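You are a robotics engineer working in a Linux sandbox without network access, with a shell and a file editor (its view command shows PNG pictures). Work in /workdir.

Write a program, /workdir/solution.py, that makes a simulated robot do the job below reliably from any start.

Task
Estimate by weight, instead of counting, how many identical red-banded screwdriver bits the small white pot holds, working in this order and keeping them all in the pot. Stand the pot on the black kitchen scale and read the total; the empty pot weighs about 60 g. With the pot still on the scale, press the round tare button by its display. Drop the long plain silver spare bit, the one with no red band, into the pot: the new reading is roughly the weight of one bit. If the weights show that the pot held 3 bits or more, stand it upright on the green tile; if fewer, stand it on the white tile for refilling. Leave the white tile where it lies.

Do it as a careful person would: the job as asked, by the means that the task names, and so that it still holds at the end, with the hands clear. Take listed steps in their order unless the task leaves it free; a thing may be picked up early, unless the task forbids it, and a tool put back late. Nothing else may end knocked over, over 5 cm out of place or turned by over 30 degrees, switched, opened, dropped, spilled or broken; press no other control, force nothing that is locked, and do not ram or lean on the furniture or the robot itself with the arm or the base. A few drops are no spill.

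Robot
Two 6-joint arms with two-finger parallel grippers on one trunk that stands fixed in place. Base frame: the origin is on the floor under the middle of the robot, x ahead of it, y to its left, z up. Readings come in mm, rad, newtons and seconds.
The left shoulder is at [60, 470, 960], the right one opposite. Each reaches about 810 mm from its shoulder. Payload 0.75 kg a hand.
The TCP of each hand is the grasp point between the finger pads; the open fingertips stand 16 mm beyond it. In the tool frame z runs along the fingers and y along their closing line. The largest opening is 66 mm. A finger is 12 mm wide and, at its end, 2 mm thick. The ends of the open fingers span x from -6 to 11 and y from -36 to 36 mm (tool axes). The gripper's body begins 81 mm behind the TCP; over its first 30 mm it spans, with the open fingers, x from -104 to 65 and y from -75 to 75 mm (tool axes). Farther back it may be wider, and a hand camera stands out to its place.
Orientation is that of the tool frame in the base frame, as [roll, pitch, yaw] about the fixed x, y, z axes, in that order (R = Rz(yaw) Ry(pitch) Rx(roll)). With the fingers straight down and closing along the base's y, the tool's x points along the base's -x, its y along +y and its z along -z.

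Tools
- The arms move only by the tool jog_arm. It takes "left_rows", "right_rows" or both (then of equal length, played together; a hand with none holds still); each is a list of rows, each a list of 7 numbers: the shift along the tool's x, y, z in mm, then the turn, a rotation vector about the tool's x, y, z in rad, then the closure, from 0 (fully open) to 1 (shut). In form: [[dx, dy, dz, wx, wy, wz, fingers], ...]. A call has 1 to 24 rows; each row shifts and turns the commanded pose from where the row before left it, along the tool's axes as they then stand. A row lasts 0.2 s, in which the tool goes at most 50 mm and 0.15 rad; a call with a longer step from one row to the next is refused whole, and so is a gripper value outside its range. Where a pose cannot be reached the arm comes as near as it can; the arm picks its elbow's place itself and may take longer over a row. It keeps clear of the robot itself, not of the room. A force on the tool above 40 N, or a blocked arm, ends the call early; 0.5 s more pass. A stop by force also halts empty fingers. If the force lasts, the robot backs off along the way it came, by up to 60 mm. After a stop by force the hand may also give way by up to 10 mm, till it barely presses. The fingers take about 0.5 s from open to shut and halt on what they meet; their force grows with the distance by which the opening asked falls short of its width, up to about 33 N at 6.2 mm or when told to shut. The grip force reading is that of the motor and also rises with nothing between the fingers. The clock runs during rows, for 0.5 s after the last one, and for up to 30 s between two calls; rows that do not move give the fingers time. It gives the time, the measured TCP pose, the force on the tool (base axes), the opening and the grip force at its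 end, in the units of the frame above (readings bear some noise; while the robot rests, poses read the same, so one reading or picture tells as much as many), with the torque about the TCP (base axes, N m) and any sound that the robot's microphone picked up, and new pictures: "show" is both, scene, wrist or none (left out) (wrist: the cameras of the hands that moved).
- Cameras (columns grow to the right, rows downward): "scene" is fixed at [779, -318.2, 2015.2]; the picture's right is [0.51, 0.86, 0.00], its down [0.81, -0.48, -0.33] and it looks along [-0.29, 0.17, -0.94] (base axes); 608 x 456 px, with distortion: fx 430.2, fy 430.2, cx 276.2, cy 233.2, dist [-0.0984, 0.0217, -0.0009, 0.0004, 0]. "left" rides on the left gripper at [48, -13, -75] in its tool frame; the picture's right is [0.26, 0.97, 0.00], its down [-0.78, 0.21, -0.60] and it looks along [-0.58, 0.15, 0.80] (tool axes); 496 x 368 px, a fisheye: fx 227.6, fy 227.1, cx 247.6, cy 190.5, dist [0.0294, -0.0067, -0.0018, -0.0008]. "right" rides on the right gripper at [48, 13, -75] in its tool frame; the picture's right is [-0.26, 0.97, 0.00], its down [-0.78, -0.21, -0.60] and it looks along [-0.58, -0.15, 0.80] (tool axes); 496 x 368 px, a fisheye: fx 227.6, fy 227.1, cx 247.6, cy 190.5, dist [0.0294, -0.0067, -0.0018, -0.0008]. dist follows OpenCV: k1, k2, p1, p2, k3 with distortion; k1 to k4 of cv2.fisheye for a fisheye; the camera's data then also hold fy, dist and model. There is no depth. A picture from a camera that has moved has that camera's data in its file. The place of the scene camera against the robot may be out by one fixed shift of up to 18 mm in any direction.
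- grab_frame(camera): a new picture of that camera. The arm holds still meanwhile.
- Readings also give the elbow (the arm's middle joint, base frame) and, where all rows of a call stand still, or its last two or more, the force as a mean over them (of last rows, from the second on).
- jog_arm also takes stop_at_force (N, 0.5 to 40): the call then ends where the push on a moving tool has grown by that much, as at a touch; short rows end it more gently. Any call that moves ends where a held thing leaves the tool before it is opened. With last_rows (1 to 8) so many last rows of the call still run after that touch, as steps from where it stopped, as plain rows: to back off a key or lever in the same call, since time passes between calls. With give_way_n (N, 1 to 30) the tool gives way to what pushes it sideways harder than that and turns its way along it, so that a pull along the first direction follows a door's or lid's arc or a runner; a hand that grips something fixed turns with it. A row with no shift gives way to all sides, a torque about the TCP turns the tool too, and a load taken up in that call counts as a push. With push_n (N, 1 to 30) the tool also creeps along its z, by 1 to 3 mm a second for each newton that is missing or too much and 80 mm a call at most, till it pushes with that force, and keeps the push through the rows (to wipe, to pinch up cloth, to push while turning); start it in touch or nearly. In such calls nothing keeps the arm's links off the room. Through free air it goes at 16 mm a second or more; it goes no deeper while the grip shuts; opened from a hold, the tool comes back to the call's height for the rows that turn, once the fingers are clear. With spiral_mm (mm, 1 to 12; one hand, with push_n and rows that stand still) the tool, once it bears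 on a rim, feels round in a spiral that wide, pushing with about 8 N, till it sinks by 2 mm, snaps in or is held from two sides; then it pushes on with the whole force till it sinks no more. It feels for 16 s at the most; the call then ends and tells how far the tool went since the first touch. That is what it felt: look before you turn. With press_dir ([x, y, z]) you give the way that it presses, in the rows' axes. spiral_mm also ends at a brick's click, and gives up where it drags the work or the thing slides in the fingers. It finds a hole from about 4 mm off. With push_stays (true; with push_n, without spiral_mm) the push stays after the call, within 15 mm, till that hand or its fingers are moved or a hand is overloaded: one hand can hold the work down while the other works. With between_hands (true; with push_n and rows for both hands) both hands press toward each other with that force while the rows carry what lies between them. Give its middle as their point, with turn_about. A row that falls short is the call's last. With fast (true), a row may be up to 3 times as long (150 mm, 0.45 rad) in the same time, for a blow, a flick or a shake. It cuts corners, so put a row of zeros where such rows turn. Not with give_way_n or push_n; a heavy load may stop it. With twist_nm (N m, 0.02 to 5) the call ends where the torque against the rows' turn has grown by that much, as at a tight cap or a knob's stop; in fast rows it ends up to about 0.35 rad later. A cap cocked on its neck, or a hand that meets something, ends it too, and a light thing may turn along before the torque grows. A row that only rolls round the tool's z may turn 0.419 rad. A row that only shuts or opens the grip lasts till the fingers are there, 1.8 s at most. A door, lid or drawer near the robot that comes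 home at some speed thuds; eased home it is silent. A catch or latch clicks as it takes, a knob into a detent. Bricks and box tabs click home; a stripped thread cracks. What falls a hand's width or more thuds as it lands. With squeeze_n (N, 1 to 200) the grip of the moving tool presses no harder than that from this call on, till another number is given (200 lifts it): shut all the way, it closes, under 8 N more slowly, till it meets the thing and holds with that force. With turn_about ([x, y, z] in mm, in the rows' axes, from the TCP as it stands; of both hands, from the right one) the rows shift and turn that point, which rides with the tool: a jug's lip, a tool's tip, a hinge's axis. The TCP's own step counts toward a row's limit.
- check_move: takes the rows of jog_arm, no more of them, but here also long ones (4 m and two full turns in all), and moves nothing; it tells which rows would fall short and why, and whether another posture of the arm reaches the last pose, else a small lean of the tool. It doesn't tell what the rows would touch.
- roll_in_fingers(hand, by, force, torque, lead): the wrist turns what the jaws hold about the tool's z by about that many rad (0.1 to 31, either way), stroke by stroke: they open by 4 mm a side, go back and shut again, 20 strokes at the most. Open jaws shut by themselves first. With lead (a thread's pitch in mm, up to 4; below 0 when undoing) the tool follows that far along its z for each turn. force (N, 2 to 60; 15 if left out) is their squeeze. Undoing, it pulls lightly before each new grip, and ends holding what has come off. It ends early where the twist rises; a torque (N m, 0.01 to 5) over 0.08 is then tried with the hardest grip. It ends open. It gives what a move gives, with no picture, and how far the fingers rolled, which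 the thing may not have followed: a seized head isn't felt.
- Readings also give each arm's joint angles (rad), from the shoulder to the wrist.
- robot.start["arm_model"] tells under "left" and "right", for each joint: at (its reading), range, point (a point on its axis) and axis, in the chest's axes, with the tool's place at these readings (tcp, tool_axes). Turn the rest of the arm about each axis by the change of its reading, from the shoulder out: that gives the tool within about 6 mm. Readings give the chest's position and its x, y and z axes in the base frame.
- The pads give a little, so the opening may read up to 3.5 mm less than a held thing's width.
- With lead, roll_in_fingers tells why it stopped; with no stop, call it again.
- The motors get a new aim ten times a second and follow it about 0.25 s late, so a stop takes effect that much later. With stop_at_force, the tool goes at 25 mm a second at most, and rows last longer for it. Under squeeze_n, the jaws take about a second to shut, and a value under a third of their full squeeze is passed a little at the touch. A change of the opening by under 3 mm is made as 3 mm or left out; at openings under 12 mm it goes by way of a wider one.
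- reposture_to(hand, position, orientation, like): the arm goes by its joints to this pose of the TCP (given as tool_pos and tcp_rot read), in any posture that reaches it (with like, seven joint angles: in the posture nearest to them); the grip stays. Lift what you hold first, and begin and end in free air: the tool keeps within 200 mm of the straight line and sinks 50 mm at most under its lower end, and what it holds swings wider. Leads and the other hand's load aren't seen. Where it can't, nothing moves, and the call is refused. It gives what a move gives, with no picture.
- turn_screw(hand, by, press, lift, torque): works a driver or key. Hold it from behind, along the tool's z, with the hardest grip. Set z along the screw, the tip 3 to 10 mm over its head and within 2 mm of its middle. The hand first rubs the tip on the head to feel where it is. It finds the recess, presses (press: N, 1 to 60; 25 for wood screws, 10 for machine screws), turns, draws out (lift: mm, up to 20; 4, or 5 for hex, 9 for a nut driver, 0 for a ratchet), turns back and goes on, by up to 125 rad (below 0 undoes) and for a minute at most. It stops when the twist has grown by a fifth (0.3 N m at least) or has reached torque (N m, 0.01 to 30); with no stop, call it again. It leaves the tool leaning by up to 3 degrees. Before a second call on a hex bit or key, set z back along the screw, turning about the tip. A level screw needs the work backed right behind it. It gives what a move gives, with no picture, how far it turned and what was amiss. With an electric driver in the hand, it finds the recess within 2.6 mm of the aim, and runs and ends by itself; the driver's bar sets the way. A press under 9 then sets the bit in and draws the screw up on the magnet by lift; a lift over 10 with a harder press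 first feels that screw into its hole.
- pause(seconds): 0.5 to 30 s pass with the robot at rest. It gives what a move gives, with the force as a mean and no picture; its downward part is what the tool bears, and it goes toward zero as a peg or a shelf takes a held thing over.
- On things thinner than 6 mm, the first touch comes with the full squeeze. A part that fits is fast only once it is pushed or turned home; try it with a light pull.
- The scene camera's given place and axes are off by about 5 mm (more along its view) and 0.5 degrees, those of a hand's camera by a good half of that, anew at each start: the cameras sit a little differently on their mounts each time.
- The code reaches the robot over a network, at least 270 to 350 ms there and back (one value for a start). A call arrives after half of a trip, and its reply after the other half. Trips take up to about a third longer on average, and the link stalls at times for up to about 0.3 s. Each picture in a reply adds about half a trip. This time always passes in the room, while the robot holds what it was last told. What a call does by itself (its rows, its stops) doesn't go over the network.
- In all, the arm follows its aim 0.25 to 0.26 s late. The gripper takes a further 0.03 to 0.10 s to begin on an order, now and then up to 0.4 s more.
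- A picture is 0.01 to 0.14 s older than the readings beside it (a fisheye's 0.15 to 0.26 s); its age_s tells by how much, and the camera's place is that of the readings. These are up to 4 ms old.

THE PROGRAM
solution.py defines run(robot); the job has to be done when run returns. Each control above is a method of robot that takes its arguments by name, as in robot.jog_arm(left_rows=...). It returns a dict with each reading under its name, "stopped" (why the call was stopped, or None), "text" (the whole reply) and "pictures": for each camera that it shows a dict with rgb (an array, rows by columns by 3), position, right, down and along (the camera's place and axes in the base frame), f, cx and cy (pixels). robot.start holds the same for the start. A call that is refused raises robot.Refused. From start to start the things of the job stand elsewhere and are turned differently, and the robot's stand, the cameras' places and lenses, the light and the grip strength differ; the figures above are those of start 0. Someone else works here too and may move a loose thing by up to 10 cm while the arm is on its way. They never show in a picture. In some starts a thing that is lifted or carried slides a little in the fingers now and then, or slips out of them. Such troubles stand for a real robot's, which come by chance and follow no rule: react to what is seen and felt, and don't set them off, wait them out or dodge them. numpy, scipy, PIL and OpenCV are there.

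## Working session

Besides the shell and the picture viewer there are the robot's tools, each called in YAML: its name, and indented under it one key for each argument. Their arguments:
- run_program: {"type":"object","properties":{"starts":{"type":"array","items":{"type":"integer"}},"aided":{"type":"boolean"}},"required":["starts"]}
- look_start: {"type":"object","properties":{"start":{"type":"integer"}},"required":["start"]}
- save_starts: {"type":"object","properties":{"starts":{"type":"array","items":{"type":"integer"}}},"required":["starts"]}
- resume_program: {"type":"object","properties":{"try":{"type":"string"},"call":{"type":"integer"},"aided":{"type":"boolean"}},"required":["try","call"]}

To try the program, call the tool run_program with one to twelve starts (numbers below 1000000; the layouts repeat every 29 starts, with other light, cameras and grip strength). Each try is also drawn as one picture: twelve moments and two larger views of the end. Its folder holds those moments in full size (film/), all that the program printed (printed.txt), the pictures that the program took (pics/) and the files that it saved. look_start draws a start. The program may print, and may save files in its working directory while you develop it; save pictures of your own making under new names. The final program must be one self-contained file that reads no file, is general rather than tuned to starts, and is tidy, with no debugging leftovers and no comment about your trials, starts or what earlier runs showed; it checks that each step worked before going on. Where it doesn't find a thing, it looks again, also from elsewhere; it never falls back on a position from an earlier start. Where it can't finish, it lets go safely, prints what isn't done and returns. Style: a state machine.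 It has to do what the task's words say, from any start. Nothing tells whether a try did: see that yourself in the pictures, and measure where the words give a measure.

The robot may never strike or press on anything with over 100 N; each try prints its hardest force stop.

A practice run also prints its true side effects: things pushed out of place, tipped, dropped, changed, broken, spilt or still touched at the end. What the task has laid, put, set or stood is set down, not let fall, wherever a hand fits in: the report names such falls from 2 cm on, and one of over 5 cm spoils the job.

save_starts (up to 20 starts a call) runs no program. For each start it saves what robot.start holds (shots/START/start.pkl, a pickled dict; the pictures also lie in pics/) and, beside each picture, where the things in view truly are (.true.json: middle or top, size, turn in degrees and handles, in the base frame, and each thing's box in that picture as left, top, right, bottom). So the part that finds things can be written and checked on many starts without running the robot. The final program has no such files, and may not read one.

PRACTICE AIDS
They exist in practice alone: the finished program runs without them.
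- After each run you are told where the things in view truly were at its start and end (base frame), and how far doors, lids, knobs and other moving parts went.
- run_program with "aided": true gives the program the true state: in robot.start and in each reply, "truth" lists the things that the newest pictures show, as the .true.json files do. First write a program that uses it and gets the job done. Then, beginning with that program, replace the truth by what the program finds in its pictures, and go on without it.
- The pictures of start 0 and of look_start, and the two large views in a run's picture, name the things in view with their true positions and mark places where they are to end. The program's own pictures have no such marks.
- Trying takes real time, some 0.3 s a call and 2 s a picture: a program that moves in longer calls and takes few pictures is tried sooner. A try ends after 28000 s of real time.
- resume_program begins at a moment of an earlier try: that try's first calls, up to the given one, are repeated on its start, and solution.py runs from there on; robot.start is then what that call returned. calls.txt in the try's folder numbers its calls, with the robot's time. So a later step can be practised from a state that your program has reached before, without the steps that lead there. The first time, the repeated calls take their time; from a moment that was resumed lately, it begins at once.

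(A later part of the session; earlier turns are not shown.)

```bash
cd /workdir && cat src/c_search.py src/d_display.py
```

```text
# ---------------------------------------------------------------------------------------------
# Searching a whole picture

class BenchMap:
    """A picture redrawn as a plan of the level at one height, with colours set against the bench's."""

    def __init__(self, view, height, step):
        x, y = np.meshgrid(np.arange(*BENCH_X, step), np.arange(*BENCH_Y, step))
        self.points, self.step = np.stack([x, y, np.full_like(x, height)], -1), step
        pixels = view.project(self.points)
        self.seen = view.sample(view.hidden, pixels) < 0.1
        self.light, self.pale = ((f - np.median(f[self.seen])) * self.seen if self.seen.any() else 0 * f
                                 for f in (view.sample(view.light, pixels), view.sample(view.pale, pixels)))

    def mean(self, image, size, yaw=0.0, offset=(0.0, 0.0), disc=False):
        """For each place: the image's mean over a rectangle or disc laid there."""
        half = int((np.hypot(*size) / 2 + np.hypot(*offset)) / self.step) + 2
        x, y = np.meshgrid(*[np.arange(-half, half + 1) * self.step] * 2)
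        u = x * np.cos(yaw) + y * np.sin(yaw) - offset[0]
        v = y * np.cos(yaw) - x * np.sin(yaw) - offset[1]
        beyond = np.hypot(u, v) - size[0] / 2 if disc else np.maximum(abs(u) - size[0] / 2, abs(v) - size[1] / 2)
        kernel = ramp(beyond, self.step / 2, -self.step / 2)
        return cv2.filter2D(image.astype(np.float32), -1, (kernel / kernel.sum()).astype(np.float32),
                            borderType=cv2.BORDER_CONSTANT)

    def rim_mean(self, image, size, width, yaw=0.0, disc=False):
        """For each place: the image's mean over a band round a rectangle or disc laid there."""
        wider = (size[0] + 2 * width, size[1] + 2 * width)
        share = np.prod(size) / np.prod(wider)
        return (self.mean(image, wider, yaw, disc=disc) - share * self.mean(image, size, yaw, disc=disc)) / (1 - share)

    def peaks(self, kind, score_at, yaws, count, apart):
        """The best places for a thing, as (score, thing)."""
        scores = np.array([score_at(yaw) for yaw in yaws])
        best, found = np.where(self.seen, scores.max(0), -1.0), []
        for _ in range(count):
            row, column = np.unravel_index(best.argmax(), best.shape)
            place = np.r_[self.points[row, column, :2], BENCH_Z]
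            found.append((best[row, column], Thing(kind, place, yaws[scores[:, row, column].argmax()])))
            best[np.linalg.norm(self.points[..., :2] - place[:2], axis=-1) < apart] = -1.0
        return found


def scale_candidates(view, kind):
    plan = BenchMap(view, BENCH_Z + SCALE_HEIGHT, 4.0)
    dark = ramp(plan.light, -0.25, -0.55)
    colourless = np.maximum(ramp(plan.pale, 0.2, 0.45), dark)

    def score_at(yaw):
        return (plan.mean(colourless, SCALE_SIZE, yaw) - plan.rim_mean(colourless, SCALE_SIZE, 20, yaw)
                + np.minimum(plan.mean(dark, SCALE_SIZE, yaw), 0.4) - 0.4)

    found = plan.peaks(kind, score_at, np.arange(0, 180, 6) * DEG, 1, 100)
    return found + [(score, replace(thing, yaw=thing.yaw + np.pi)) for score, thing in found]


def tile_candidates(view, kind):
    plan = BenchMap(view, BENCH_Z + TILE_HEIGHT, 3.0)
    plain = ramp(plan.pale, 0.25, 0.45) * ramp(plan.light, -0.35, -0.1)

    def score_at(yaw):
        return plan.mean(plain, TILE_SIZE, yaw) - plan.rim_mean(plain, TILE_SIZE, 14, yaw)

    return plan.peaks(kind, score_at, np.arange(0, 180, 6) * DEG, 4, 80)


def pot_candidates(view, kind):
    plan = BenchMap(view, BENCH_Z + POT_HEIGHT - 5, 3.0)
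    plain = ramp(plan.pale, 0.12, 0.35) * ramp(plan.light, -0.6, -0.3)
    rim, floor = (2 * POT_RIM,) * 2, (POT_RIM,) * 2
    score = plan.rim_mean(plain, floor, POT_RIM / 2, disc=True) - plan.rim_mean(plain, rim, 18, disc=True)
    return plan.peaks(kind, lambda yaw: score, [0.0], 8, 30)


def bit_candidates(view, kind):
    plan = BenchMap(view, BENCH_Z + BIT_HEIGHT / 2, 1.5)
    silver = np.clip(plan.pale, -0.1, 0.55) + 0.5 * np.clip(plan.light, -0.6, 0.4)
    length, width = BIT_SIZE

    def score_at(yaw):
        halves = [plan.mean(silver, (length / 2 - 2, width - 2), yaw, (s * length / 4, 0)) for s in (1, -1)]
        around = [plan.mean(silver, (length, 5), yaw, (0, s * (width + 3))) for s in (1, -1)]
        around += [plan.mean(silver, (10, width), yaw, (s * (length / 2 + 9), 0)) for s in (1, -1)]
        return np.minimum(*halves) - np.maximum(np.max(around, 0), 0)

    return plan.peaks(kind, score_at, np.arange(0, 180, 10) * DEG, 8, 18)


CANDIDATES = {"scale": scale_candidates, "green tile": tile_candidates, "white tile": tile_candidates,
              "pot": pot_candidates, "bit": bit_candidates}
ENOUGH_SUPPORT = {"scale": 0.7, "green tile": 0.7, "white tile": 0.7, "pot": 0.5, "bit": 0.6}


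def greenness(view, fit):
    """0 for a white tile and 1 for a green one, judged where the glare is least."""
    along, across = np.meshgrid(np.linspace(-65, 65, 20), np.linspace(-28, 28, 10))
    pixels = fit.project(view, np.stack([along, across, 0 * along + TILE_HEIGHT], -1))
    colours = np.log(view.sample(view.rgb, pixels) + 20)[view.sample(view.hidden, pixels) < 0.1]
    return ramp(np.percentile(colours @ [-0.5, 1.0, -0.5], 85), 0.03, 0.11) if len(colours) else 0.5


def surface_at(place, things):
    """The place on the bench, the scale or a tile that lies straight under or over this one."""
    tops = [TOPS[kind] for kind in TOPS if kind in things and things[kind].distance(place) < 0]
    return np.r_[place[:2], BENCH_Z + max(tops, default=0.0)]


def may_lie_there(thing, things):
    if thing.kind == "bit":
        in_pot = "pot" in things and things["pot"].distance(thing.place) < 5
        is_logo = "scale" in things and level_distance(things["scale"].to_base(LOGO_MIDDLE), thing.place) < 16
        on_tile = any(things[kind].distance(thing.place) < 6 for kind in TILES if kind in things)
        return not (in_pot or is_logo or on_tile)
    return thing.kind == "pot" or all(things[kind].distance(thing.place) > 25 for kind in TOPS if kind in things)


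def search(view, kind, things, doubted):
    """Find a thing in a picture, given the other things and the finds that a closer look denied."""
    found = []
    for score, guess in CANDIDATES[kind](view, kind):
        if score < 0.1 or not may_lie_there(guess, things):
            continue
        guess.place = surface_at(guess.place, things)
        fit = fit_outline(view, guess, (5.0, 2.0, 4 * DEG, 0.0), tries=400)
        doubts = sum(other.kind == kind and level_distance(other.place, fit.thing.place) < 25 for other in doubted)
        rank = fit.support + 0.5 * score - 0.4 * doubts
        if kind in TILES:
            rank += 0.35 * greenness(view, fit) * (1 if kind == "green tile" else -1)
        if fit.support > ENOUGH_SUPPORT[kind] and fit.in_sight > 0.5 and doubts < 2:
            found.append((rank, fit.thing))
    return max(found, key=lambda option: option[0])[1] if found else None


# ---------------------------------------------------------------------------------------------
# Reading the display

# The display's type, at 18 cells to the em: ten cells to a digit, five to a space.
GLYPHS = np.array([[" .+#".index(cell) / 3 for cell in row] for row in (
    "  .+##+.     .##+     +####+    +####.       +##.  +######+   .+###+  .########.  +####+    +###+.             ",
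    " .######.   +###+    +######+  +######+     +###.  +######+  .######. .########. +##++##+  +######.            ",
    " +#+  +#+  +#++#+   .##+  +## .##+  +##    .####.  +#+       +#+  +#+       +##  ##+  +## .##+  +#+            ",
    " ##.  .##  +. +#+    ++   +## ...   +##    +#.##.  ##.       ##.            ##.  ##.  .## .##.  .##   .+#+..+. ",
    ".##.  .##     +#+         +##       +#+   .#+ ##.  ##++++.  .## ...        +#+   +#+  +#+ .##   .##. .##+.+##+ ",
    ".##.  .##.    +#+        +##.    .+##+   .## .##.  #######+ .##+####.     .##.    +####+  .##.  +##. +#+   ##+ ",
    ".##.  .##.    +#+       +##+     .###.   +#. .##.  ##+..### .###..###     ##+    .######.  +##+####. ##.   +#+ ",
    ".##.  .##.    +#+      +##.       ..##+ .#+  .##.       .##..##.  .##.   .##    .##.  +##   +###+##. ##    .#+ ",
    ".##.  .##     +#+     +##.          .##.+########+       ##..##.  .##.   +#+    .##   .##.      .##  ##.   +#+ ",
    " ##+  +##     +#+    +##.     .##   .##.+#########.++   .##. ##+  .##.  .##+    +##   .##. .+   +##  ##.   +#+ ",
    " +##.+##.  ...##+.. .###+++++ .##+..###      .##.  ###..###  +##+.###   .##.    .##+  +##  ##+.+##.  +##. .##+ ",
    "  +####+   ########..########. +######.      .##.  .######.   +#####.   .##.     +######.  .#####+    +###+##+ ",
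    "   .++.    .+++++++..++++++++   .++++.        ++    .+++.      .++.     .++       .+++.     .+++.      ... +#+ ",
    "                                                                                                           +#. ",
    "                                                                                                     .##. +##  ",
    "                                                                                                      +####+.  ",
    "                                                                                                        ..     ",
)], np.float32)
INK_STEP = 0.4                      # mm a pixel of the display's redrawn picture


def display_ink(view, fit):
    """The display seen square on, 1 for ink and 0 for none, and the size of a camera pixel in it."""
    along, down = np.meshgrid(np.arange(-29.0, 29.1, INK_STEP), np.arange(-11.4, 11.5, INK_STEP))
    pixels = fit.project(view, DISPLAY_MIDDLE + np.stack([-along, down, 0 * along], -1))
    if view.sample(view.hidden, pixels).mean() > 0.1:
        return None, None
    grey = view.sample(view.rgb.mean(2), pixels)
    disc = cv2.getStructuringElement(cv2.MORPH_ELLIPSE, (17, 17))
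    ink = np.maximum(cv2.GaussianBlur(cv2.morphologyEx(grey, cv2.MORPH_CLOSE, disc), (0, 0), 1.5) - grey, 0)
    darkest = cv2.GaussianBlur(cv2.dilate(ink, disc), (0, 0), 3)
    jacobian = [np.diff(pixels, axis=axis).mean((0, 1)) for axis in (1, 0)]
    return ink / np.maximum(darkest, 0.5 * ink.max() + 1e-6), np.linalg.norm(np.linalg.inv(jacobian), axis=0)


def match_number(ink, count, blur):
    """The number with so many digits that fits the ink best: how well the whole text fits, by
    how much its least certain digit wins, and the number."""
    cells = 10 * count + 16
    cell = min(21.5 / 18, 51.5 / cells) / INK_STEP
    ink = np.pad(ink, 12)
    left, top = ink.shape[1] / 2 - cell * cells / 2, ink.shape[0] / 2 - 8.2 * cell
    drawn, digits, margins = np.zeros_like(ink), "", []
    for slot in range(count + 1):
        shapes = [GLYPHS[:13, 10 * d:10 * d + 10] for d in range(10)] if slot < count else [GLYPHS[:, 100:]]
        x, y = int(round(left + cell * (10 * slot + 5 * (slot == count)))), int(round(top))
        shapes = [cv2.GaussianBlur(cv2.resize(shape, None, fx=cell, fy=cell), (0, 0), blur[0], sigmaY=blur[1])
                  for shape in shapes]
        height, width = shapes[0].shape
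        window = ink[y - 4:y + height + 4, x - 5:x + width + 5]
        fits = np.array([cv2.matchTemplate(window, shape, cv2.TM_CCOEFF_NORMED) for shape in shapes])
        best, row, column = np.unravel_index(fits.argmax(), fits.shape)
        drawn[y - 4 + row:, x - 5 + column:][:height, :width] += shapes[best]
        if slot < count:
            second, first = np.sort(fits.max((1, 2)))[-2:]
            digits += str(best)
            margins.append((1 - second) / (1.02 - first))
    return np.corrcoef(drawn[15:-15, 18:-18].ravel(), ink[15:-15, 18:-18].ravel())[0, 1], min(margins), int(digits)


def read_display(view, fit):
    """The grams that the display shows, or None if they cannot be read for sure."""
    ink, pixel = display_ink(view, fit)
    if ink is None:
        return None
    likeness, margin, grams = max(match_number(ink, count, blur * pixel)
                                  for count in (1, 2, 3) for blur in (0.5, 0.9, 1.3))
    return grams if likeness > 0.75 and margin > 1.5 else None
```

```bash
cd /workdir && cat src/e_arm.py
```

```text
# ---------------------------------------------------------------------------------------------
# An arm

def tool_axes(azimuth, tilt=0.0, lean=0.0, roll=0.0):
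    """Fingers down, then tilted toward the azimuth, leaned to its left and rolled about themselves."""
    return (turn(UP * azimuth) @ turn([lean, 0, 0]) @ turn([0, -tilt, 0]) @ np.diag([-1.0, 1.0, -1.0])
            @ turn(UP * roll))


def finger_points(points, opening, side):
    return (points + [0, opening / 2, 0]) * [1, side, 1]


class Arm:
    """Moves one arm to poses. The joints are soft, so each command leads its joint by the lag
    that is expected for the way it moves, and what lag remains is learned after each move."""

    JOINTS = [0, 1, 3, 4, 5, 6]
    # Lag in mrad of a [rising, falling] joint, per [1, level reach of upper arm, forearm, hand].
    LAG = np.array([[[-3, 0, 0, 0], [11, 10, -14, 4], [-10, 0, 11, -2], [-1, 0, 0, 0], [-6, 0, 0, 7], [-3, 0, 0, 0]],
                    [[2, 0, 0, 0], [6, 26, 22, 5], [-39, 0, 55, -3], [4, 0, 0, 0], [2, 0, 0, 6], [1, 0, 0, 0]]])

    def __init__(self, robot, name):
        self.robot, self.name = robot, name
        self.side = 1 if name == "right" else -1        # the side of the arm on which the bench's middle lies
        model, chest = robot.start["arm_model"][name], np.array(robot.start["chest position"])
        self.zero, self.limits, axes, points = (np.array(model[k])[self.JOINTS] for k in ("at", "range", "axis", "point"))
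        self.joint_axes, self.joint_points = axes / np.linalg.norm(axes, axis=1)[:, None], points + chest
        self.zero_pose = Pose(model["tcp"] + chest, Rotation.from_matrix(np.transpose(model["tool_axes"])).as_matrix())
        self.shoulder = self.joint_points[1]
        self.links = np.linalg.norm(np.diff([*self.joint_points[[1, 2, 4]], self.zero_pose.place], axis=0), axis=1)
        self.rest = Pose(self.shoulder + [240.0, -70.0 * self.side, 160.0], tool_axes(0.0))
        self.misread = np.eye(3)        # the true tool axes within the read ones
        self.calibrated = False
        self.mount_error, self.mount_support = np.zeros(3), 0.0
        self.extra_lag, self.trim, self.falling = np.zeros((2, 6)), np.zeros(6), np.zeros(6, int)
        self.false_stops = 0
        self.opening, self.aim = FULL_OPENING, None
        self.take_readings(robot.start)
        self.fit_camera_mount(robot.start["pictures"][name])

    # Kinematics

    def forward(self, joints):
        """The read pose at these joint angles, and each joint's axis and a point on it."""
        whole, shift, axes, points = np.eye(3), np.zeros(3), [], []
        turns = turn(self.joint_axes * (joints - self.zero)[:, None])
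        for step, axis, point in zip(turns, self.joint_axes, self.joint_points):
            axes.append(whole @ axis)
            points.append(whole @ point + shift)
            shift, whole = shift + whole @ (point - step @ point), whole @ step
        return Pose(whole @ self.zero_pose.place + shift, whole @ self.zero_pose.axes), np.array(axes), np.array(points)

    def inverse(self, pose, joints):
        """The joint angles nearest to the given ones at which the arm reads this pose."""
        for _ in range(60):
            now, axes, points = self.forward(joints)
            error = np.r_[pose.place - now.place, 200 * turn_vector(pose.axes @ now.axes.T)]
            if np.abs(error).max() < 0.02:
                return joints
            jacobian = np.hstack([np.cross(axes, now.place - points), 200 * axes])
            step = np.linalg.solve(jacobian @ jacobian.T + 9 * np.eye(6), jacobian @ error)
            joints = joints + step * min(1.0, 0.2 / np.abs(step).max())
        raise Setback(f"the {self.name} arm cannot reach there")

    def bearing(self, place):
        x, y, _ = place - self.shoulder
        return np.arctan2(y, x)

    def slack(self, pose):
        """By how much the arm is short of its full stretch at this pose."""
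        wrist = pose.back(self.links[2]).place
        return self.links[:2].sum() - np.linalg.norm(wrist - self.shoulder)

    def path(self, start, goal, step):
        """Poses from start to goal that sweep round the shoulder."""
        def coordinates(pose):
            azimuth = self.bearing(pose.place)
            return np.r_[level_distance(pose.place, self.shoulder), azimuth, pose.place[2],
                         turn_vector(tool_axes(azimuth).T @ pose.axes)]

        first, last = coordinates(start), coordinates(goal)
        length = max(np.linalg.norm(goal.place - start.place), 350 * np.linalg.norm(turn_vector(start.axes.T @ goal.axes)))
        for radius, azimuth, height, *tilt in np.linspace(first, last, int(length / step) + 2)[1:]:
            yield Pose(np.r_[self.shoulder[:2], height] + radius * heading(azimuth), tool_axes(azimuth) @ turn(tilt))

    # Readings

    def take_readings(self, reply):
        self.read = Pose(np.array(reply[f"{self.name}_tool_pos"], float),
                         Rotation.from_euler("xyz", reply[f"{self.name}_tcp_rot"]).as_matrix())
        self.joints = self.inverse(self.read, np.array(reply[f"{self.name}_joint angles"])[self.JOINTS])
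        self.width = reply[f"{self.name}_width"]

    @property
    def pose(self):
        return Pose(self.read.place, self.read.axes @ self.misread)

    # Moving

    @property
    def parked(self):
        return self.aim is not None and np.linalg.norm(self.read.place - self.rest.place) < 40

    def park(self):
        """Let go, and draw back to the side, out of the scene camera's way."""
        if self.aim is None:
            reply = self.robot.reposture_to(hand=self.name, position=self.rest.place.tolist(),
                                            orientation=[np.pi, 0.0, np.pi])
            self.take_readings(reply)
            self.aim = self.read if reply["stopped"] else self.rest
        elif not self.parked:
            self.set_opening(max(self.opening, BIT_OPENING))
            self.move(self.lifted(self.pose))
            self.opening = FULL_OPENING
            self.move(self.rest, step=FAST)

    def command(self, joints):
        """The pose to command so that the arm comes to rest at these joint angles."""
        pose, _, points = self.forward(joints)
        reaches = [level_distance(p, self.shoulder) for p in (points[1], points[2], points[4], pose.place)]
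        lag = self.LAG @ np.r_[1, np.diff(reaches) / self.links] / 1000 + self.extra_lag
        led = joints - lag[self.falling, np.arange(6)] + self.trim
        if (led < self.limits[:, 0]).any() or (led > self.limits[:, 1]).any():
            raise Setback(f"a joint of the {self.name} arm is at its limit")
        return self.forward(led)[0]

    def play(self, commands):
        """Send commanded poses as rows. Returns why the arm was stopped, if it was."""
        rows, closure, aim = [], 1 - self.opening / FULL_OPENING, self.aim
        for command in commands:
            shift, twist = command.place - aim.place, turn_vector(aim.axes.T @ command.axes)
            count = int(max(np.linalg.norm(shift) / 48, np.linalg.norm(twist) / 0.14)) + 1
            for part in range(count):
                axes = aim.axes @ turn(twist * part / count)
                rows.append([*(shift @ axes / count).tolist(), *(twist / count).tolist(), closure])
            aim = command
        rows += [[0.0] * 6 + [closure]] * 2
        for first in range(0, len(rows), 24):
            reply = self.robot.jog_arm(**{f"{self.name}_rows": rows[first:first + 24]})
            self.take_readings(reply)
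            if reply["stopped"]:
                self.aim = self.read
                return reply["stopped"]
        self.aim = aim
        return None

    def joint_path(self, goals, step):
        joints, here, path = self.joints, self.pose, []
        for goal in goals:
            for pose in self.path(here, goal, step):
                joints = self.inverse(Pose(pose.place, pose.axes @ self.misread.T), joints)
                path.append(joints)
            here = goal
        return path

    def follow(self, path):
        """Run along a path of joint angles. Returns each joint's last run without turning back."""
        last, run, commands = self.joints, np.zeros(6), []
        for joints in path:
            moved = np.abs(joints - last) > 0.0015
            turned = moved & ((joints < last) != self.falling)
            run = np.where(turned, 0, run) + moved * np.abs(joints - last)
            last = np.where(moved, joints, last)
            self.falling, self.trim = self.falling ^ turned, self.trim * ~turned
            commands.append(self.command(joints))
        stopped = self.play(commands)
        if stopped and self.slack(self.pose) < 45 and "force" in stopped and self.false_stops < 12:
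            # Near full stretch the joints' friction alone can read as a force.
            self.false_stops += 1
            nearest = np.argmin([np.abs(joints - self.joints).max() for joints in path])
            return self.follow(path[nearest:])
        if stopped:
            raise Setback(f"the {self.name} arm was stopped: {stopped}")
        return run

    def move(self, *goals, step=GENTLE):
        """Pass through these true poses in free air."""
        path = self.joint_path(goals, step)
        self.trim = np.zeros(6)
        learned = 0.5 * (self.follow(path) > 0.025) * (self.joints - path[-1])
        self.extra_lag[self.falling, np.arange(6)] += learned.clip(-0.005, 0.005)
        self.trim = learned.clip(-0.005, 0.005)

    def reach(self, goal, tolerance):
        """Move to the goal, then correct till the hand is within the tolerance along each axis."""
        self.move(goal)
        for _ in range(3):
            if (np.abs(self.read.place - goal.place) < tolerance).all():
                break
            joints = self.joint_path([goal], GENTLE)[-1]
            self.trim = self.trim + (joints - self.joints) * ((joints < self.joints) == self.falling)
            self.follow([joints])

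    @staticmethod
    def lifted(pose):
        """This pose, drawn back along the fingers to a height at which the hand clears everything."""
        return pose.back(max(CLEAR_HEIGHT - pose.place[2], 0.0) / -pose.axes[2, 2])

    def travel(self, goal):
        self.move(self.lifted(self.pose), self.lifted(goal), goal, step=FAST)

    def lower_to_touch(self, goal, beyond=20.0):
        """From just above the goal, go down until the hand no longer follows, and tell if it did."""
        self.follow(self.joint_path([goal.shifted(UP)], GENTLE))
        for depth in np.arange(3.0, beyond, 4.0):
            height = self.read.place[2]
            self.follow(self.joint_path([goal.shifted(-depth * UP)], GENTLE))
            if height - self.read.place[2] < 1.5 and self.read.place[2] > goal.place[2] - depth + 3.0:
                return True
        return False

    def ease(self):
        """Stop pressing."""
        self.play([self.command(self.joints)])

    def set_opening(self, opening):
        if opening != self.opening:
            self.opening = opening
            self.play([self.aim])

    # Seeing

    def fit_camera_mount(self, picture):
        """Find where the camera truly sits on the hand from the outline of the open fingers."""
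        view = View(picture)
        view.carry(self.read, Pose(np.zeros(3), np.eye(3)))
        points, tangents = finger_outline(self.width)
        gains, shift = np.tile([0.0, -2.0, 0.0], (len(points), 1)), np.zeros(3)
        for reach in (14.0, 10.0, 6.0, 4.0, 3.0):
            pixels, normals = view.normals(points + shift, tangents)
            offsets, strength, seen = view.edges(pixels, normals, gains, reach)
            targets, weights = pixels + offsets[:, None] * normals, ramp(strength, 0.2, 0.6) * seen
            result = least_squares(
                lambda trial: np.r_[weights * ((view.project(points + trial) - targets) * normals).sum(1), 0.15 * trial],
                shift, loss="soft_l1", f_scale=0.5)
            shift = result.x
        support = np.mean(weights * (np.abs(result.fun[:-3]) < 0.8))
        if support > self.mount_support:
            self.mount_error, self.mount_support = shift, support

    def look(self):
        picture = self.robot.grab_frame(camera=self.name)["pictures"][self.name]
        if self.width > 60 and self.mount_support < 0.9:
            self.fit_camera_mount(picture)
        view, pose = View(picture), self.pose
        view.carry(self.read, Pose(pose.to_base(-self.mount_error), pose.axes))
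        view.pivot = pose.place
        for solid in FINGER_SOLIDS:
            for side in (1, -1):
                view.hide(pose.to_base(finger_points(solid, self.width, side)))
        return view

    def learn_orientation(self, camera_turn):
        self.misread = self.read.axes.T @ turn(camera_turn) @ self.pose.axes
        self.calibrated = True
```

```bash
cd /workdir && cat src/f_plan.py
```

```text
# ---------------------------------------------------------------------------------------------
# Choosing poses and routes

def effort(arm, pose):
    """How hard a pose is: far tilted fingers and a straight elbow both count against it."""
    slack, tilt = arm.slack(pose), np.arccos(np.clip(-pose.axes[2, 2], -1, 1))
    return (tilt / (10 * DEG)) ** 2 + (max(45 - slack, 0) / 10) ** 2 if slack > 5 else np.inf


def cheapest(options, purpose):
    """The choice of least cost among (cost, choice) pairs."""
    cost, choice = min(options, key=lambda option: option[0], default=(np.inf, None))
    if cost == np.inf:
        raise Setback(f"there is no way to {purpose}")
    return choice


def pointing(axes, point, in_hand=FINGERTIP):
    """The pose with these axes that brings a point of the hand to a point of the room."""
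    return Pose(point - axes @ in_hand, axes)


def hand_points(opening):
    """Points on the parts of the hand that are the first to meet anything."""
    share = np.linspace(0, 1, 24)[:, None, None]
    edges = (FINGER_SOLIDS[0][[0, 0, 1, 1]] * (1 - share) + FINGER_SOLIDS[0][2:] * share).reshape(-1, 3)
    finger = np.vstack([edges, FINGER_SOLIDS[1]])
    body = [[x, y, -81] for x in np.linspace(-104, 65, 12) for y in np.linspace(-75, 75, 11)]
    return np.vstack([finger_points(finger, opening, 1), finger_points(finger, opening, -1), body])


def wall_gap(pot, points):
    """The least distance of these points from the pot's wall."""
    x, y, z = pot.to_own(points).T
    wall = POT_FOOT + POT_SLOPE * np.minimum(z, POT_HEIGHT) - POT_WALL / 2
    return np.hypot(np.hypot(x, y) - wall, np.maximum(z - POT_HEIGHT, 0)).min() - POT_WALL / 2


def clears(pot, pose, opening, margin=14.0):
    """Whether the hand keeps off the pot as it comes in along its fingers to this pose."""
    points = hand_points(opening)
    return pot is None or all(wall_gap(pot, pose.back(back).to_base(points)) > margin for back in range(0, 61, 15))


def pot_solid(pot):
    ring = np.array([heading(angle) for angle in np.linspace(0, 2 * np.pi, 12, endpoint=False)])
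    return pot.to_base(np.vstack([ring * POT_FOOT, ring * POT_RIM + UP * POT_HEIGHT]))


def looking_poses(arm, point, distance, swing, pot):
    """Poses from which the hand's camera sees the point clear of the fingers, with their cost."""
    for tilt, farther in product(TILTS, (0.0, 20.0, 40.0)):
        pose = pointing(tool_axes(arm.bearing(point) + swing, tilt), point, np.array([12.0, 0.0, distance + farther]))
        cost = effort(arm, pose) + farther / 4
        if cost < np.inf and clears(pot, pose, FULL_OPENING):
            yield cost, pose


def wall_grip(arm, place, tilt):
    """The pose that pinches the side wall of a pot standing at this place."""
    azimuth = arm.bearing(place) + arm.side * 15 * DEG
    along_wall = POT_GRIP_DEPTH * np.tan(tilt) / 2
    radius = POT_RIM - POT_SLOPE * POT_GRIP_DEPTH - POT_WALL / 2 - along_wall ** 2 / (2 * POT_RIM)
    tip = (place + along_wall * heading(azimuth) + arm.side * radius * heading(azimuth + np.pi / 2)
           + (POT_HEIGHT - POT_GRIP_DEPTH) * UP)
    return pointing(tool_axes(azimuth, tilt, -arm.side * POT_SLOPE), tip)


def carrying_tilt(arm, places):
    """The tilt of the one grip that best holds the pot over all these places."""
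    return cheapest(((max(effort(arm, wall_grip(arm, np.r_[place[:2], CARRY_HEIGHT], tilt)) for place in places), tilt)
                     for tilt in TILTS), "carry the pot")


def bit_grip(arm, bit, pot):
    """The pose that takes the lying bit across its middle."""
    bearing, options = arm.bearing(bit.place), []
    along = bearing + (bit.yaw - bearing + np.pi / 2) % np.pi - np.pi / 2
    for tilt, lean in product(np.r_[0.0, TILTS[::2]], np.arange(-25, 26, 5) * DEG):
        pose = pointing(tool_axes(along, tilt, lean), bit.place)
        if clears(pot, pose, BIT_OPENING, 4.0):
            options.append((effort(arm, pose.back(25)) + effort(arm, pose) + (lean / (5 * DEG)) ** 2, pose))
    return cheapest(options, "take the bit")


def drop_pose(arm, pot, ends):
    """The pose that holds the bit, whose ends are given in the tool frame, low in the pot."""
    options = []
    for tilt, height in product(TILTS[TILTS > 30 * DEG], np.arange(24.0, 47.0, 2.0)):
        pose = pointing(tool_axes(arm.bearing(pot.place), tilt), pot.place, ends.mean(0))
        pose = pose.shifted(UP * (pot.place[2] + height - pose.to_base(ends)[:, 2].min()))
        if wall_gap(pot, pose.to_base(np.vstack([hand_points(BIT_OPENING), ends]))) > 6:
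            options.append((effort(arm, pose.shifted(UP * (POT_HEIGHT + 10 - height))) + height, pose))
    return cheapest(options, "reach into the pot")


def strain(arm, places):
    """How near the limit of its reach an arm is when it works on a pot at these places."""
    return np.exp((np.linalg.norm((places - arm.shoulder)[..., :2], axis=-1) - 735) / 14)


def route(arms, start, goal, spots):
    """The cost of bringing the pot to the goal, the arm that takes it first, and the spot where
    that arm leaves it for the other one (None if it goes all the way)."""
    options = [(1 + max(strain(arm, start), strain(arm, goal)), arm, None) for arm in arms]
    for first, second in (arms, arms[::-1]):
        costs = (2 + np.maximum(strain(first, start), strain(first, spots))
                 + np.maximum(strain(second, spots), strain(second, goal)))
        options.append((costs.min(), first, spots[costs.argmin()]))
    return min(options, key=lambda option: option[0])


def pan_spots(scale):
    """Places where the pot stands well within the scale's pan."""
    steps = np.linspace(-1, 1, 7)
    return scale.to_base([PAN_MIDDLE + [30 * x, 27 * y, 0] for x, y in product(steps, steps) if x * x + y * y < 1.5])


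def free_spots(things):
    """Places on the bench near the scale, or on its pan, where the pot can wait for the other arm."""
    x, y = np.meshgrid(np.arange(BENCH_EDGE + POT_FOOT + 12, 660, 6), np.arange(-240, 240, 6))
    spots = np.stack([x.ravel(), y.ravel(), np.full(x.size, BENCH_Z)], 1)
    gaps = [thing.distance(spots) for kind, thing in things.items() if kind != "pot"]
    return np.vstack([spots[np.min(gaps, axis=0) > POT_FOOT + 12], pan_spots(things["scale"])])
```

```bash
cd /workdir && cat src/g_job.py
```

```text
# ---------------------------------------------------------------------------------------------
# The job

class State(Enum):
    STAND_ON_SCALE = "stand the pot on the scale"
    READ_TOTAL = "read the total weight"
    TARE = "tare the scale"
    ADD_SPARE_BIT = "drop the spare bit into the pot"
    READ_ONE_BIT = "read the weight of one bit"
    STAND_ON_TILE = "stand the pot on its tile"
    DONE = "done"


class Job:
    """Each state does one step, checks it and names the next state. After a setback the hands let
    go and draw back, the things are looked for anew, and the step is tried again."""

    ATTEMPTS = 7
    # How far off a guess may be: sideways, in height, in yaw and in the turn of the camera.
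    ROUGH, NEAR = (10.0, 5.0, 3 * DEG, 1.2 * DEG), (4.0, 3.0, 2 * DEG, 1.0 * DEG)
    IN_HAND, UNCALIBRATED = (4.0, 4.0, 0.0, 5 * DEG), (12.0, 6.0, 0.7 * DEG, 4 * DEG)

    def __init__(self, robot):
        self.robot = robot
        self.arms = Arm(robot, "right"), Arm(robot, "left")
        self.things, self.doubted = {}, []
        self.scene_error = None         # how far the scene camera's places are off from the hands'
        self.total = self.one_bit = None
        self.bit_in_pot = False
        self.state, self.setbacks = State.STAND_ON_SCALE, Counter()

    def run(self):
        steps = {State.STAND_ON_SCALE: self.stand_on_scale, State.READ_TOTAL: self.read_total,
                 State.TARE: self.tare, State.ADD_SPARE_BIT: self.add_spare_bit,
                 State.READ_ONE_BIT: self.read_one_bit, State.STAND_ON_TILE: self.stand_on_tile}
        while self.state is not State.DONE and self.setbacks[self.state] < self.ATTEMPTS:
            try:
                if not self.things:
                    self.survey()
                if self.state is not State.STAND_ON_TILE and not self.pot_on_pan():
                    self.state = State.STAND_ON_SCALE
                self.state = steps[self.state]()
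            except (Setback, self.robot.Refused) as trouble:
                print(f"Setback while trying to {self.state.value}: {trouble}.")
                self.setbacks[self.state] += 1
                self.things = {}
                self.draw_back()
        self.draw_back()
        if self.state is State.DONE:
            print("Done.")
        else:
            left = list(State)[list(State).index(self.state):-1]
            print(f"Not done: {'; '.join(state.value for state in left)}.")

    # The states

    def stand_on_scale(self):
        if not self.pot_on_pan():
            self.take_over(self.nearest_arm(self.find("pot").place))
            self.move_pot("scale", self.weighing_point())
            if not self.pot_on_pan():
                raise Setback("the pot is not on the pan")
        if self.total is None:
            return State.READ_TOTAL
        return State.READ_ONE_BIT if self.bit_in_pot else State.TARE

    def read_total(self):
        grams = self.read_scale()
        if grams < 0.7 * EMPTY_POT_GRAMS:
            raise Setback(f"the scale shows only {grams} g")
        self.total = grams
        print(f"The pot with its bits weighs {grams} g.")
        return State.TARE

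    def tare(self):
        self.press_button()
        grams = self.read_scale()
        if grams > 1:
            raise Setback(f"the scale still shows {grams} g")
        return State.ADD_SPARE_BIT

    def add_spare_bit(self):
        try:
            bit = self.find("bit")
        except Setback:
            # A bit that slipped from the fingers may have landed in the pot.
            if self.read_scale() < 2:
                raise
        else:
            arm = self.nearest_arm(bit.place)
            self.take_over(arm)
            self.drop_bit(arm, self.grip_bit(arm))
        self.bit_in_pot = True
        return State.READ_ONE_BIT

    def read_one_bit(self):
        grams = self.read_scale()
        if grams < 2:
            self.bit_in_pot, self.state = False, State.ADD_SPARE_BIT
            raise Setback("the scale shows no bit in the pot")
        self.one_bit = grams
        print(f"One bit weighs {grams} g, so the pot held about {self.bits_held()} bits.")
        return State.STAND_ON_TILE

    def stand_on_tile(self):
        tile = "green tile" if self.bits_held() >= ENOUGH_BITS else "white tile"
        self.move_pot(tile, TILE_HEIGHT * UP)
        along, across, _ = np.abs(self.things[tile].to_own(self.things["pot"].place))
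        if along > 25 or across > 9:
            raise Setback(f"the pot is not in the middle of the {tile}")
        print(f"The pot stands on the {tile}.")
        return State.DONE

    def bits_held(self):
        return round((self.total - EMPTY_POT_GRAMS) / self.one_bit)

    def pot_on_pan(self):
        offset = self.find("scale").to_own(self.find("pot").place) - PAN_MIDDLE
        return (np.abs(offset[:2]) < np.array(PAN_SIZE) / 2 - POT_FOOT + 4).all()

    # The arms

    def nearest_arm(self, place):
        return min(self.arms, key=lambda arm: level_distance(arm.shoulder, place))

    def take_over(self, arm):
        """Give the bench to one arm. At its first turn it learns from the scale how its hand is misread."""
        for other in self.arms:
            if other is not arm:
                other.park()
        if not arm.calibrated:
            scale = self.find("scale")
            self.look_at(arm, scale.to_base([0.0, 10.0, SCALE_HEIGHT]), 150.0)
            fit = self.refit(arm, "scale", self.UNCALIBRATED)
            arm.learn_orientation(fit.camera_turn)
            if self.scene_error is None:
                self.scene_error = (scale.place - fit.thing.place) * [1, 1, 0]
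                for thing in self.things.values():
                    thing.place = thing.place - self.scene_error * (thing.kind != "scale")

    def draw_back(self):
        for arm in self.arms:
            for _ in range(3):
                try:
                    arm.park()
                    break
                except (Setback, self.robot.Refused) as trouble:
                    print(f"Setback while drawing back: {trouble}.")

    # Finding things

    def survey(self):
        """Look for all things with the scene camera."""
        for arm in self.arms:
            arm.park()
        view = View(self.robot.grab_frame(camera="scene")["pictures"]["scene"])
        if self.scene_error is not None:
            view.eye = view.pivot = view.eye - self.scene_error
        for kind in CANDIDATES:
            self.search_in(view, kind)

    def search_in(self, view, kind):
        if "pot" in self.things:
            view.hide(pot_solid(self.things["pot"]))
        thing = search(view, kind, self.things, self.doubted)
        if thing:
            self.things[kind] = thing

    def find(self, kind):
        """Where a thing is. If it has not been seen, the hands' cameras sweep the bench for it."""
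        stations = [(560, -330), (580, -520), (640, -180), (580, 30), (600, 220), (600, 400), (700, -400)]
        for x, y in stations[::-1] if kind == "green tile" else stations:
            if kind in self.things:
                break
            point = np.array([x, y, BENCH_Z], float)
            arm = self.nearest_arm(point)
            if kind == "scale":
                self.draw_back()
            else:
                self.take_over(arm)
            self.look_at(arm, point, 190.0)
            self.search_in(arm.look(), kind)
        if kind not in self.things:
            raise Setback(f"the {kind} is nowhere to be seen")
        return self.things[kind]

    def look_at(self, arm, point, distance):
        """Point the hand's camera at a place, from another side after each setback."""
        swing = (0, 18, -18)[self.setbacks[self.state] % 3] * DEG
        arm.opening = FULL_OPENING
        arm.travel(cheapest(looking_poses(arm, point, distance, swing, self.things.get("pot")), "look there"))

    def fit_thing(self, view, kind, spread):
        if kind != "pot" and "pot" in self.things:
            view.hide(pot_solid(self.things["pot"]))
        return fit_outline(view, self.things[kind], spread)

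    def refit(self, arm, kind, spread):
        """Find a thing's exact place in the hand's camera."""
        view = arm.look()
        fit = self.fit_thing(view, kind, spread)
        wrong_colour = kind in TILES and (greenness(view, fit) > 0.35) != (kind == "green tile")
        if fit.support < ENOUGH_SUPPORT[kind] or fit.in_sight < 0.2 or wrong_colour:
            self.doubted.append(self.things[kind])
            raise Setback(f"the {kind} is not where it was expected")
        self.things[kind] = fit.thing
        return fit

    # The scale

    def weighing_point(self):
        """The point of the pan from which the arms best manage all that follows."""
        scale, pot, spots = self.things["scale"], self.things["pot"], free_spots(self.things)
        bit_arm = self.nearest_arm(self.things.get("bit", pot).place)
        tiles = [self.things[kind].place for kind in TILES if kind in self.things]

        def cost(spot):
            return (route(self.arms, pot.place, spot, spots)[0] + strain(bit_arm, spot)
                    + sum(route(self.arms, spot, tile, spots)[0] for tile in tiles)
                    + 0.3 * (level_distance(spot, scale.to_base(PAN_MIDDLE)) / 30) ** 2)

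        return scale.to_own(min(pan_spots(scale), key=cost))

    def read_scale(self):
        """Read the display from one side after another till two readings agree."""
        readings = []
        display = self.find("scale").to_base(DISPLAY_MIDDLE)
        for arm in sorted(self.arms, key=lambda arm: level_distance(arm.shoulder, display)):
            for swing, distance in ((0, 70), (22, 80), (-22, 80), (0, 115), (35, 110), (-35, 110)):
                poses = list(looking_poses(arm, display, distance, swing * DEG, self.things.get("pot")))
                if not poses:
                    continue
                self.take_over(arm)
                arm.opening = FULL_OPENING
                arm.travel(cheapest(poses, "see the display"))
                view = arm.look()
                fit = self.fit_thing(view, "scale", self.ROUGH)
                if fit.support < 0.4:
                    raise Setback("the scale is not where it was expected")
                grams = read_display(view, fit)
                if grams is not None:
                    if any(abs(grams - earlier) <= 1 for earlier in readings):
                        return grams
                    readings.append(grams)
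        raise Setback("the display cannot be read")

    def press_button(self):
        button, pot, options = self.things["scale"].to_base(BUTTON_TOP), self.things["pot"], []
        for arm, tilt, swing in product(self.arms, TILTS, np.array([0, 15, -15]) * DEG):
            pose = pointing(tool_axes(arm.bearing(button) + swing, tilt), button)
            cost = effort(arm, pose.shifted(20 * UP)) + 4 * abs(swing) + 4 * arm.parked
            if cost < np.inf and clears(pot, pose, 0.0, 10.0) and clears(pot, pose.back(60), FULL_OPENING):
                options.append((cost, (arm, pose)))
        arm, pose = cheapest(options, "press the tare button")
        self.take_over(arm)
        arm.opening = FULL_OPENING
        arm.travel(pose.back(60))
        pose = pointing(pose.axes, self.refit(arm, "scale", self.NEAR).thing.to_base(BUTTON_TOP))
        arm.set_opening(0.0)
        arm.move(pose.shifted(22 * UP))
        arm.reach(pose.shifted(9 * UP), (2.0, 2.0, 5.0))
        touched = arm.lower_to_touch(pose)
        arm.move(pose.shifted(20 * UP), pose.back(60))
        if not touched:
            raise Setback("the fingers did not meet the button")

    # The bit

    def grip_bit(self, arm):
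        """Take the bit. Returns where its ends are in the tool frame."""
        def grip():
            return bit_grip(arm, self.things["bit"], self.things["pot"])

        arm.opening = FULL_OPENING
        arm.travel(grip().back(85))
        self.refit(arm, "bit", (10.0, 3.0, 6 * DEG, 0.5 * DEG))
        arm.opening = BIT_OPENING
        for back in (45, 14):
            arm.reach(grip().back(back), (2.0, 2.0, 5.0))
            self.refit(arm, "bit", (3.0, 2.0, 3 * DEG, 0.3 * DEG))
        pose = grip()
        arm.reach(pose.shifted(9 * UP), (2.5, 2.5, 6.0))
        if not arm.lower_to_touch(pose):
            raise Setback("the fingers did not meet the bench")
        arm.ease()
        arm.set_opening(0.0)
        middle = arm.pose.to_base(FINGERTIP) + BIT_HEIGHT / 2 * UP
        ends = arm.pose.to_own(middle + np.outer([-0.5, 0.5], BIT_SIZE[0] * heading(self.things["bit"].yaw)))
        if not 2.0 < arm.width < 11.0:
            raise Setback("the fingers missed the bit")
        return ends

    def drop_bit(self, arm, ends):
        def over_pot():
            pose = drop_pose(arm, self.things["pot"], ends)
            rise = self.things["pot"].place[2] + POT_HEIGHT + 10 - pose.to_base(ends)[:, 2].min()
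            return pose, pose.shifted(rise * UP)

        def check_held():
            if arm.width < 2.0:
                raise Setback("the bit slipped out of the fingers")

        start, (_, above) = arm.pose.shifted(24 * UP), over_pot()
        way_back = (start.place - above.place) * [1, 1, 0]
        beside = above.shifted(way_back * min(1.0, 70 / np.linalg.norm(way_back)))
        arm.move(start, beside, above)
        check_held()
        self.refit(arm, "pot", self.ROUGH)
        inside, above = over_pot()
        arm.reach(above, (3.0, 3.0, 6.0))
        arm.move(inside)
        check_held()
        arm.set_opening(BIT_OPENING)
        arm.move(above)
        del self.things["bit"]

    # The pot

    def move_pot(self, kind, point):
        """Stand the pot on a point of the scale or of a tile. If no one arm reaches both places,
        the first leaves it on a free spot for the second."""
        goal = self.find(kind).to_base(point)
        _, arm, spot = route(self.arms, self.find("pot").place, goal, free_spots(self.things))
        if spot is not None:
            self.carry_pot(arm, "scale", self.things["scale"].to_own(spot))
            arm = self.arms[arm is self.arms[0]]
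        self.carry_pot(arm, kind, point)

    def carry_pot(self, arm, kind, point):
        """Take the pot to a point given in the frame of the scale or of a tile."""
        self.take_over(arm)
        if kind in TILES:
            self.look_at(arm, self.things[kind].place, 110.0)
            self.refit(arm, kind, self.ROUGH)
        self.grip_pot(arm, self.things[kind].to_base(point))
        origin = self.things["pot"].place
        hold = Pose(arm.pose.to_own(origin), arm.pose.axes.T)
        try:
            hold = self.bring_pot(arm, hold, origin)
            hold = self.bring_pot(arm, hold, self.things[kind].to_base(point))
            fit = self.fit_thing(arm.look(), kind, self.NEAR)
            if fit.in_sight > 0.2 and fit.support < 0.4:
                raise Setback(f"the {kind} has been moved")
            if fit.in_sight > 0.2 and fit.support > 0.8:
                self.things[kind] = fit.thing
            self.set_pot_down(arm, hold, self.things[kind].to_base(point))
        except Setback:
            if arm.opening == 0 and arm.width > 1.0:
                arm.move(self.holding_pose(arm, hold, np.r_[origin[:2], CARRY_HEIGHT]))
                self.set_pot_down(arm, hold, origin)
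            raise
        arm.move(arm.pose.back(50))
        arm.opening = FULL_OPENING
        arm.move(arm.pose.back(45))
        if np.linalg.norm(self.refit(arm, "pot", (5.0, 3.0, 0.0, 3 * DEG)).camera_turn[:2]) > 7 * DEG:
            raise Setback("the pot does not stand upright")
        fit = self.fit_thing(arm.look(), kind, self.NEAR)
        if fit.in_sight > 0.2 and fit.support > 0.7:
            self.things[kind] = fit.thing

    def grip_pot(self, arm, goal):
        def grip():
            place = self.things["pot"].place
            return wall_grip(arm, place, carrying_tilt(arm, (place, goal)))

        arm.opening = FULL_OPENING
        arm.travel(grip().back(90))
        self.refit(arm, "pot", self.ROUGH)
        arm.opening = POT_OPENING
        arm.move(grip().back(48))
        self.refit(arm, "pot", self.NEAR)
        arm.reach(grip(), (3.0, 3.0, 3.0))
        self.refit(arm, "pot", self.NEAR)
        arm.set_opening(0.0)
        if not 1.0 < arm.width < 14.0:
            raise Setback("the fingers missed the pot's wall")

    @staticmethod
    def holding_pose(arm, hold, place):
        """The hand's pose that has the held pot upright, or as nearly so as can be, at this place."""
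        axes = turn(UP * (arm.bearing(place) - arm.bearing(arm.pose.to_base(hold.place)))) @ arm.pose.axes
        righting = np.cross(axes @ hold.axes[:, 2], UP)
        poses = ((share, pointing(turn(share * righting) @ axes, place, hold.place)) for share in np.linspace(0, 1, 6))
        return cheapest(((effort(arm, pose) + 100 * (1 - share) * np.linalg.norm(righting) / (10 * DEG), pose)
                         for share, pose in poses), "bring the pot there")

    def bring_pot(self, arm, hold, place):
        """Bring the held pot over a place. Returns its pose in the tool frame as it is seen there."""
        arm.move(self.holding_pose(arm, hold, np.r_[place[:2], CARRY_HEIGHT]))
        if arm.width < 1.0:
            raise Setback("the pot slipped out of the fingers")
        self.things["pot"].place = arm.pose.to_base(hold.place)
        fit = self.fit_thing(arm.look(), "pot", self.IN_HAND)
        if fit.support < 0.45:
            return hold
        seen_from = Pose(arm.pose.place, turn(fit.camera_turn) @ arm.pose.axes)
        return Pose(seen_from.to_own(fit.thing.place), seen_from.axes.T)

    def set_pot_down(self, arm, hold, place):
        pose = self.holding_pose(arm, hold, place)
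        arm.reach(pose.shifted(9 * UP), (3.0, 3.0, 6.0))
        if arm.width < 1.0:
            raise Setback("the pot slipped out of the fingers")
        if not arm.lower_to_touch(pose):
            raise Setback("the pot did not meet its support")
        arm.ease()
        self.things["pot"].place = arm.pose.to_base(hold.place)
        arm.set_opening(POT_OPENING)


def run(robot):
    Job(robot).run()
```

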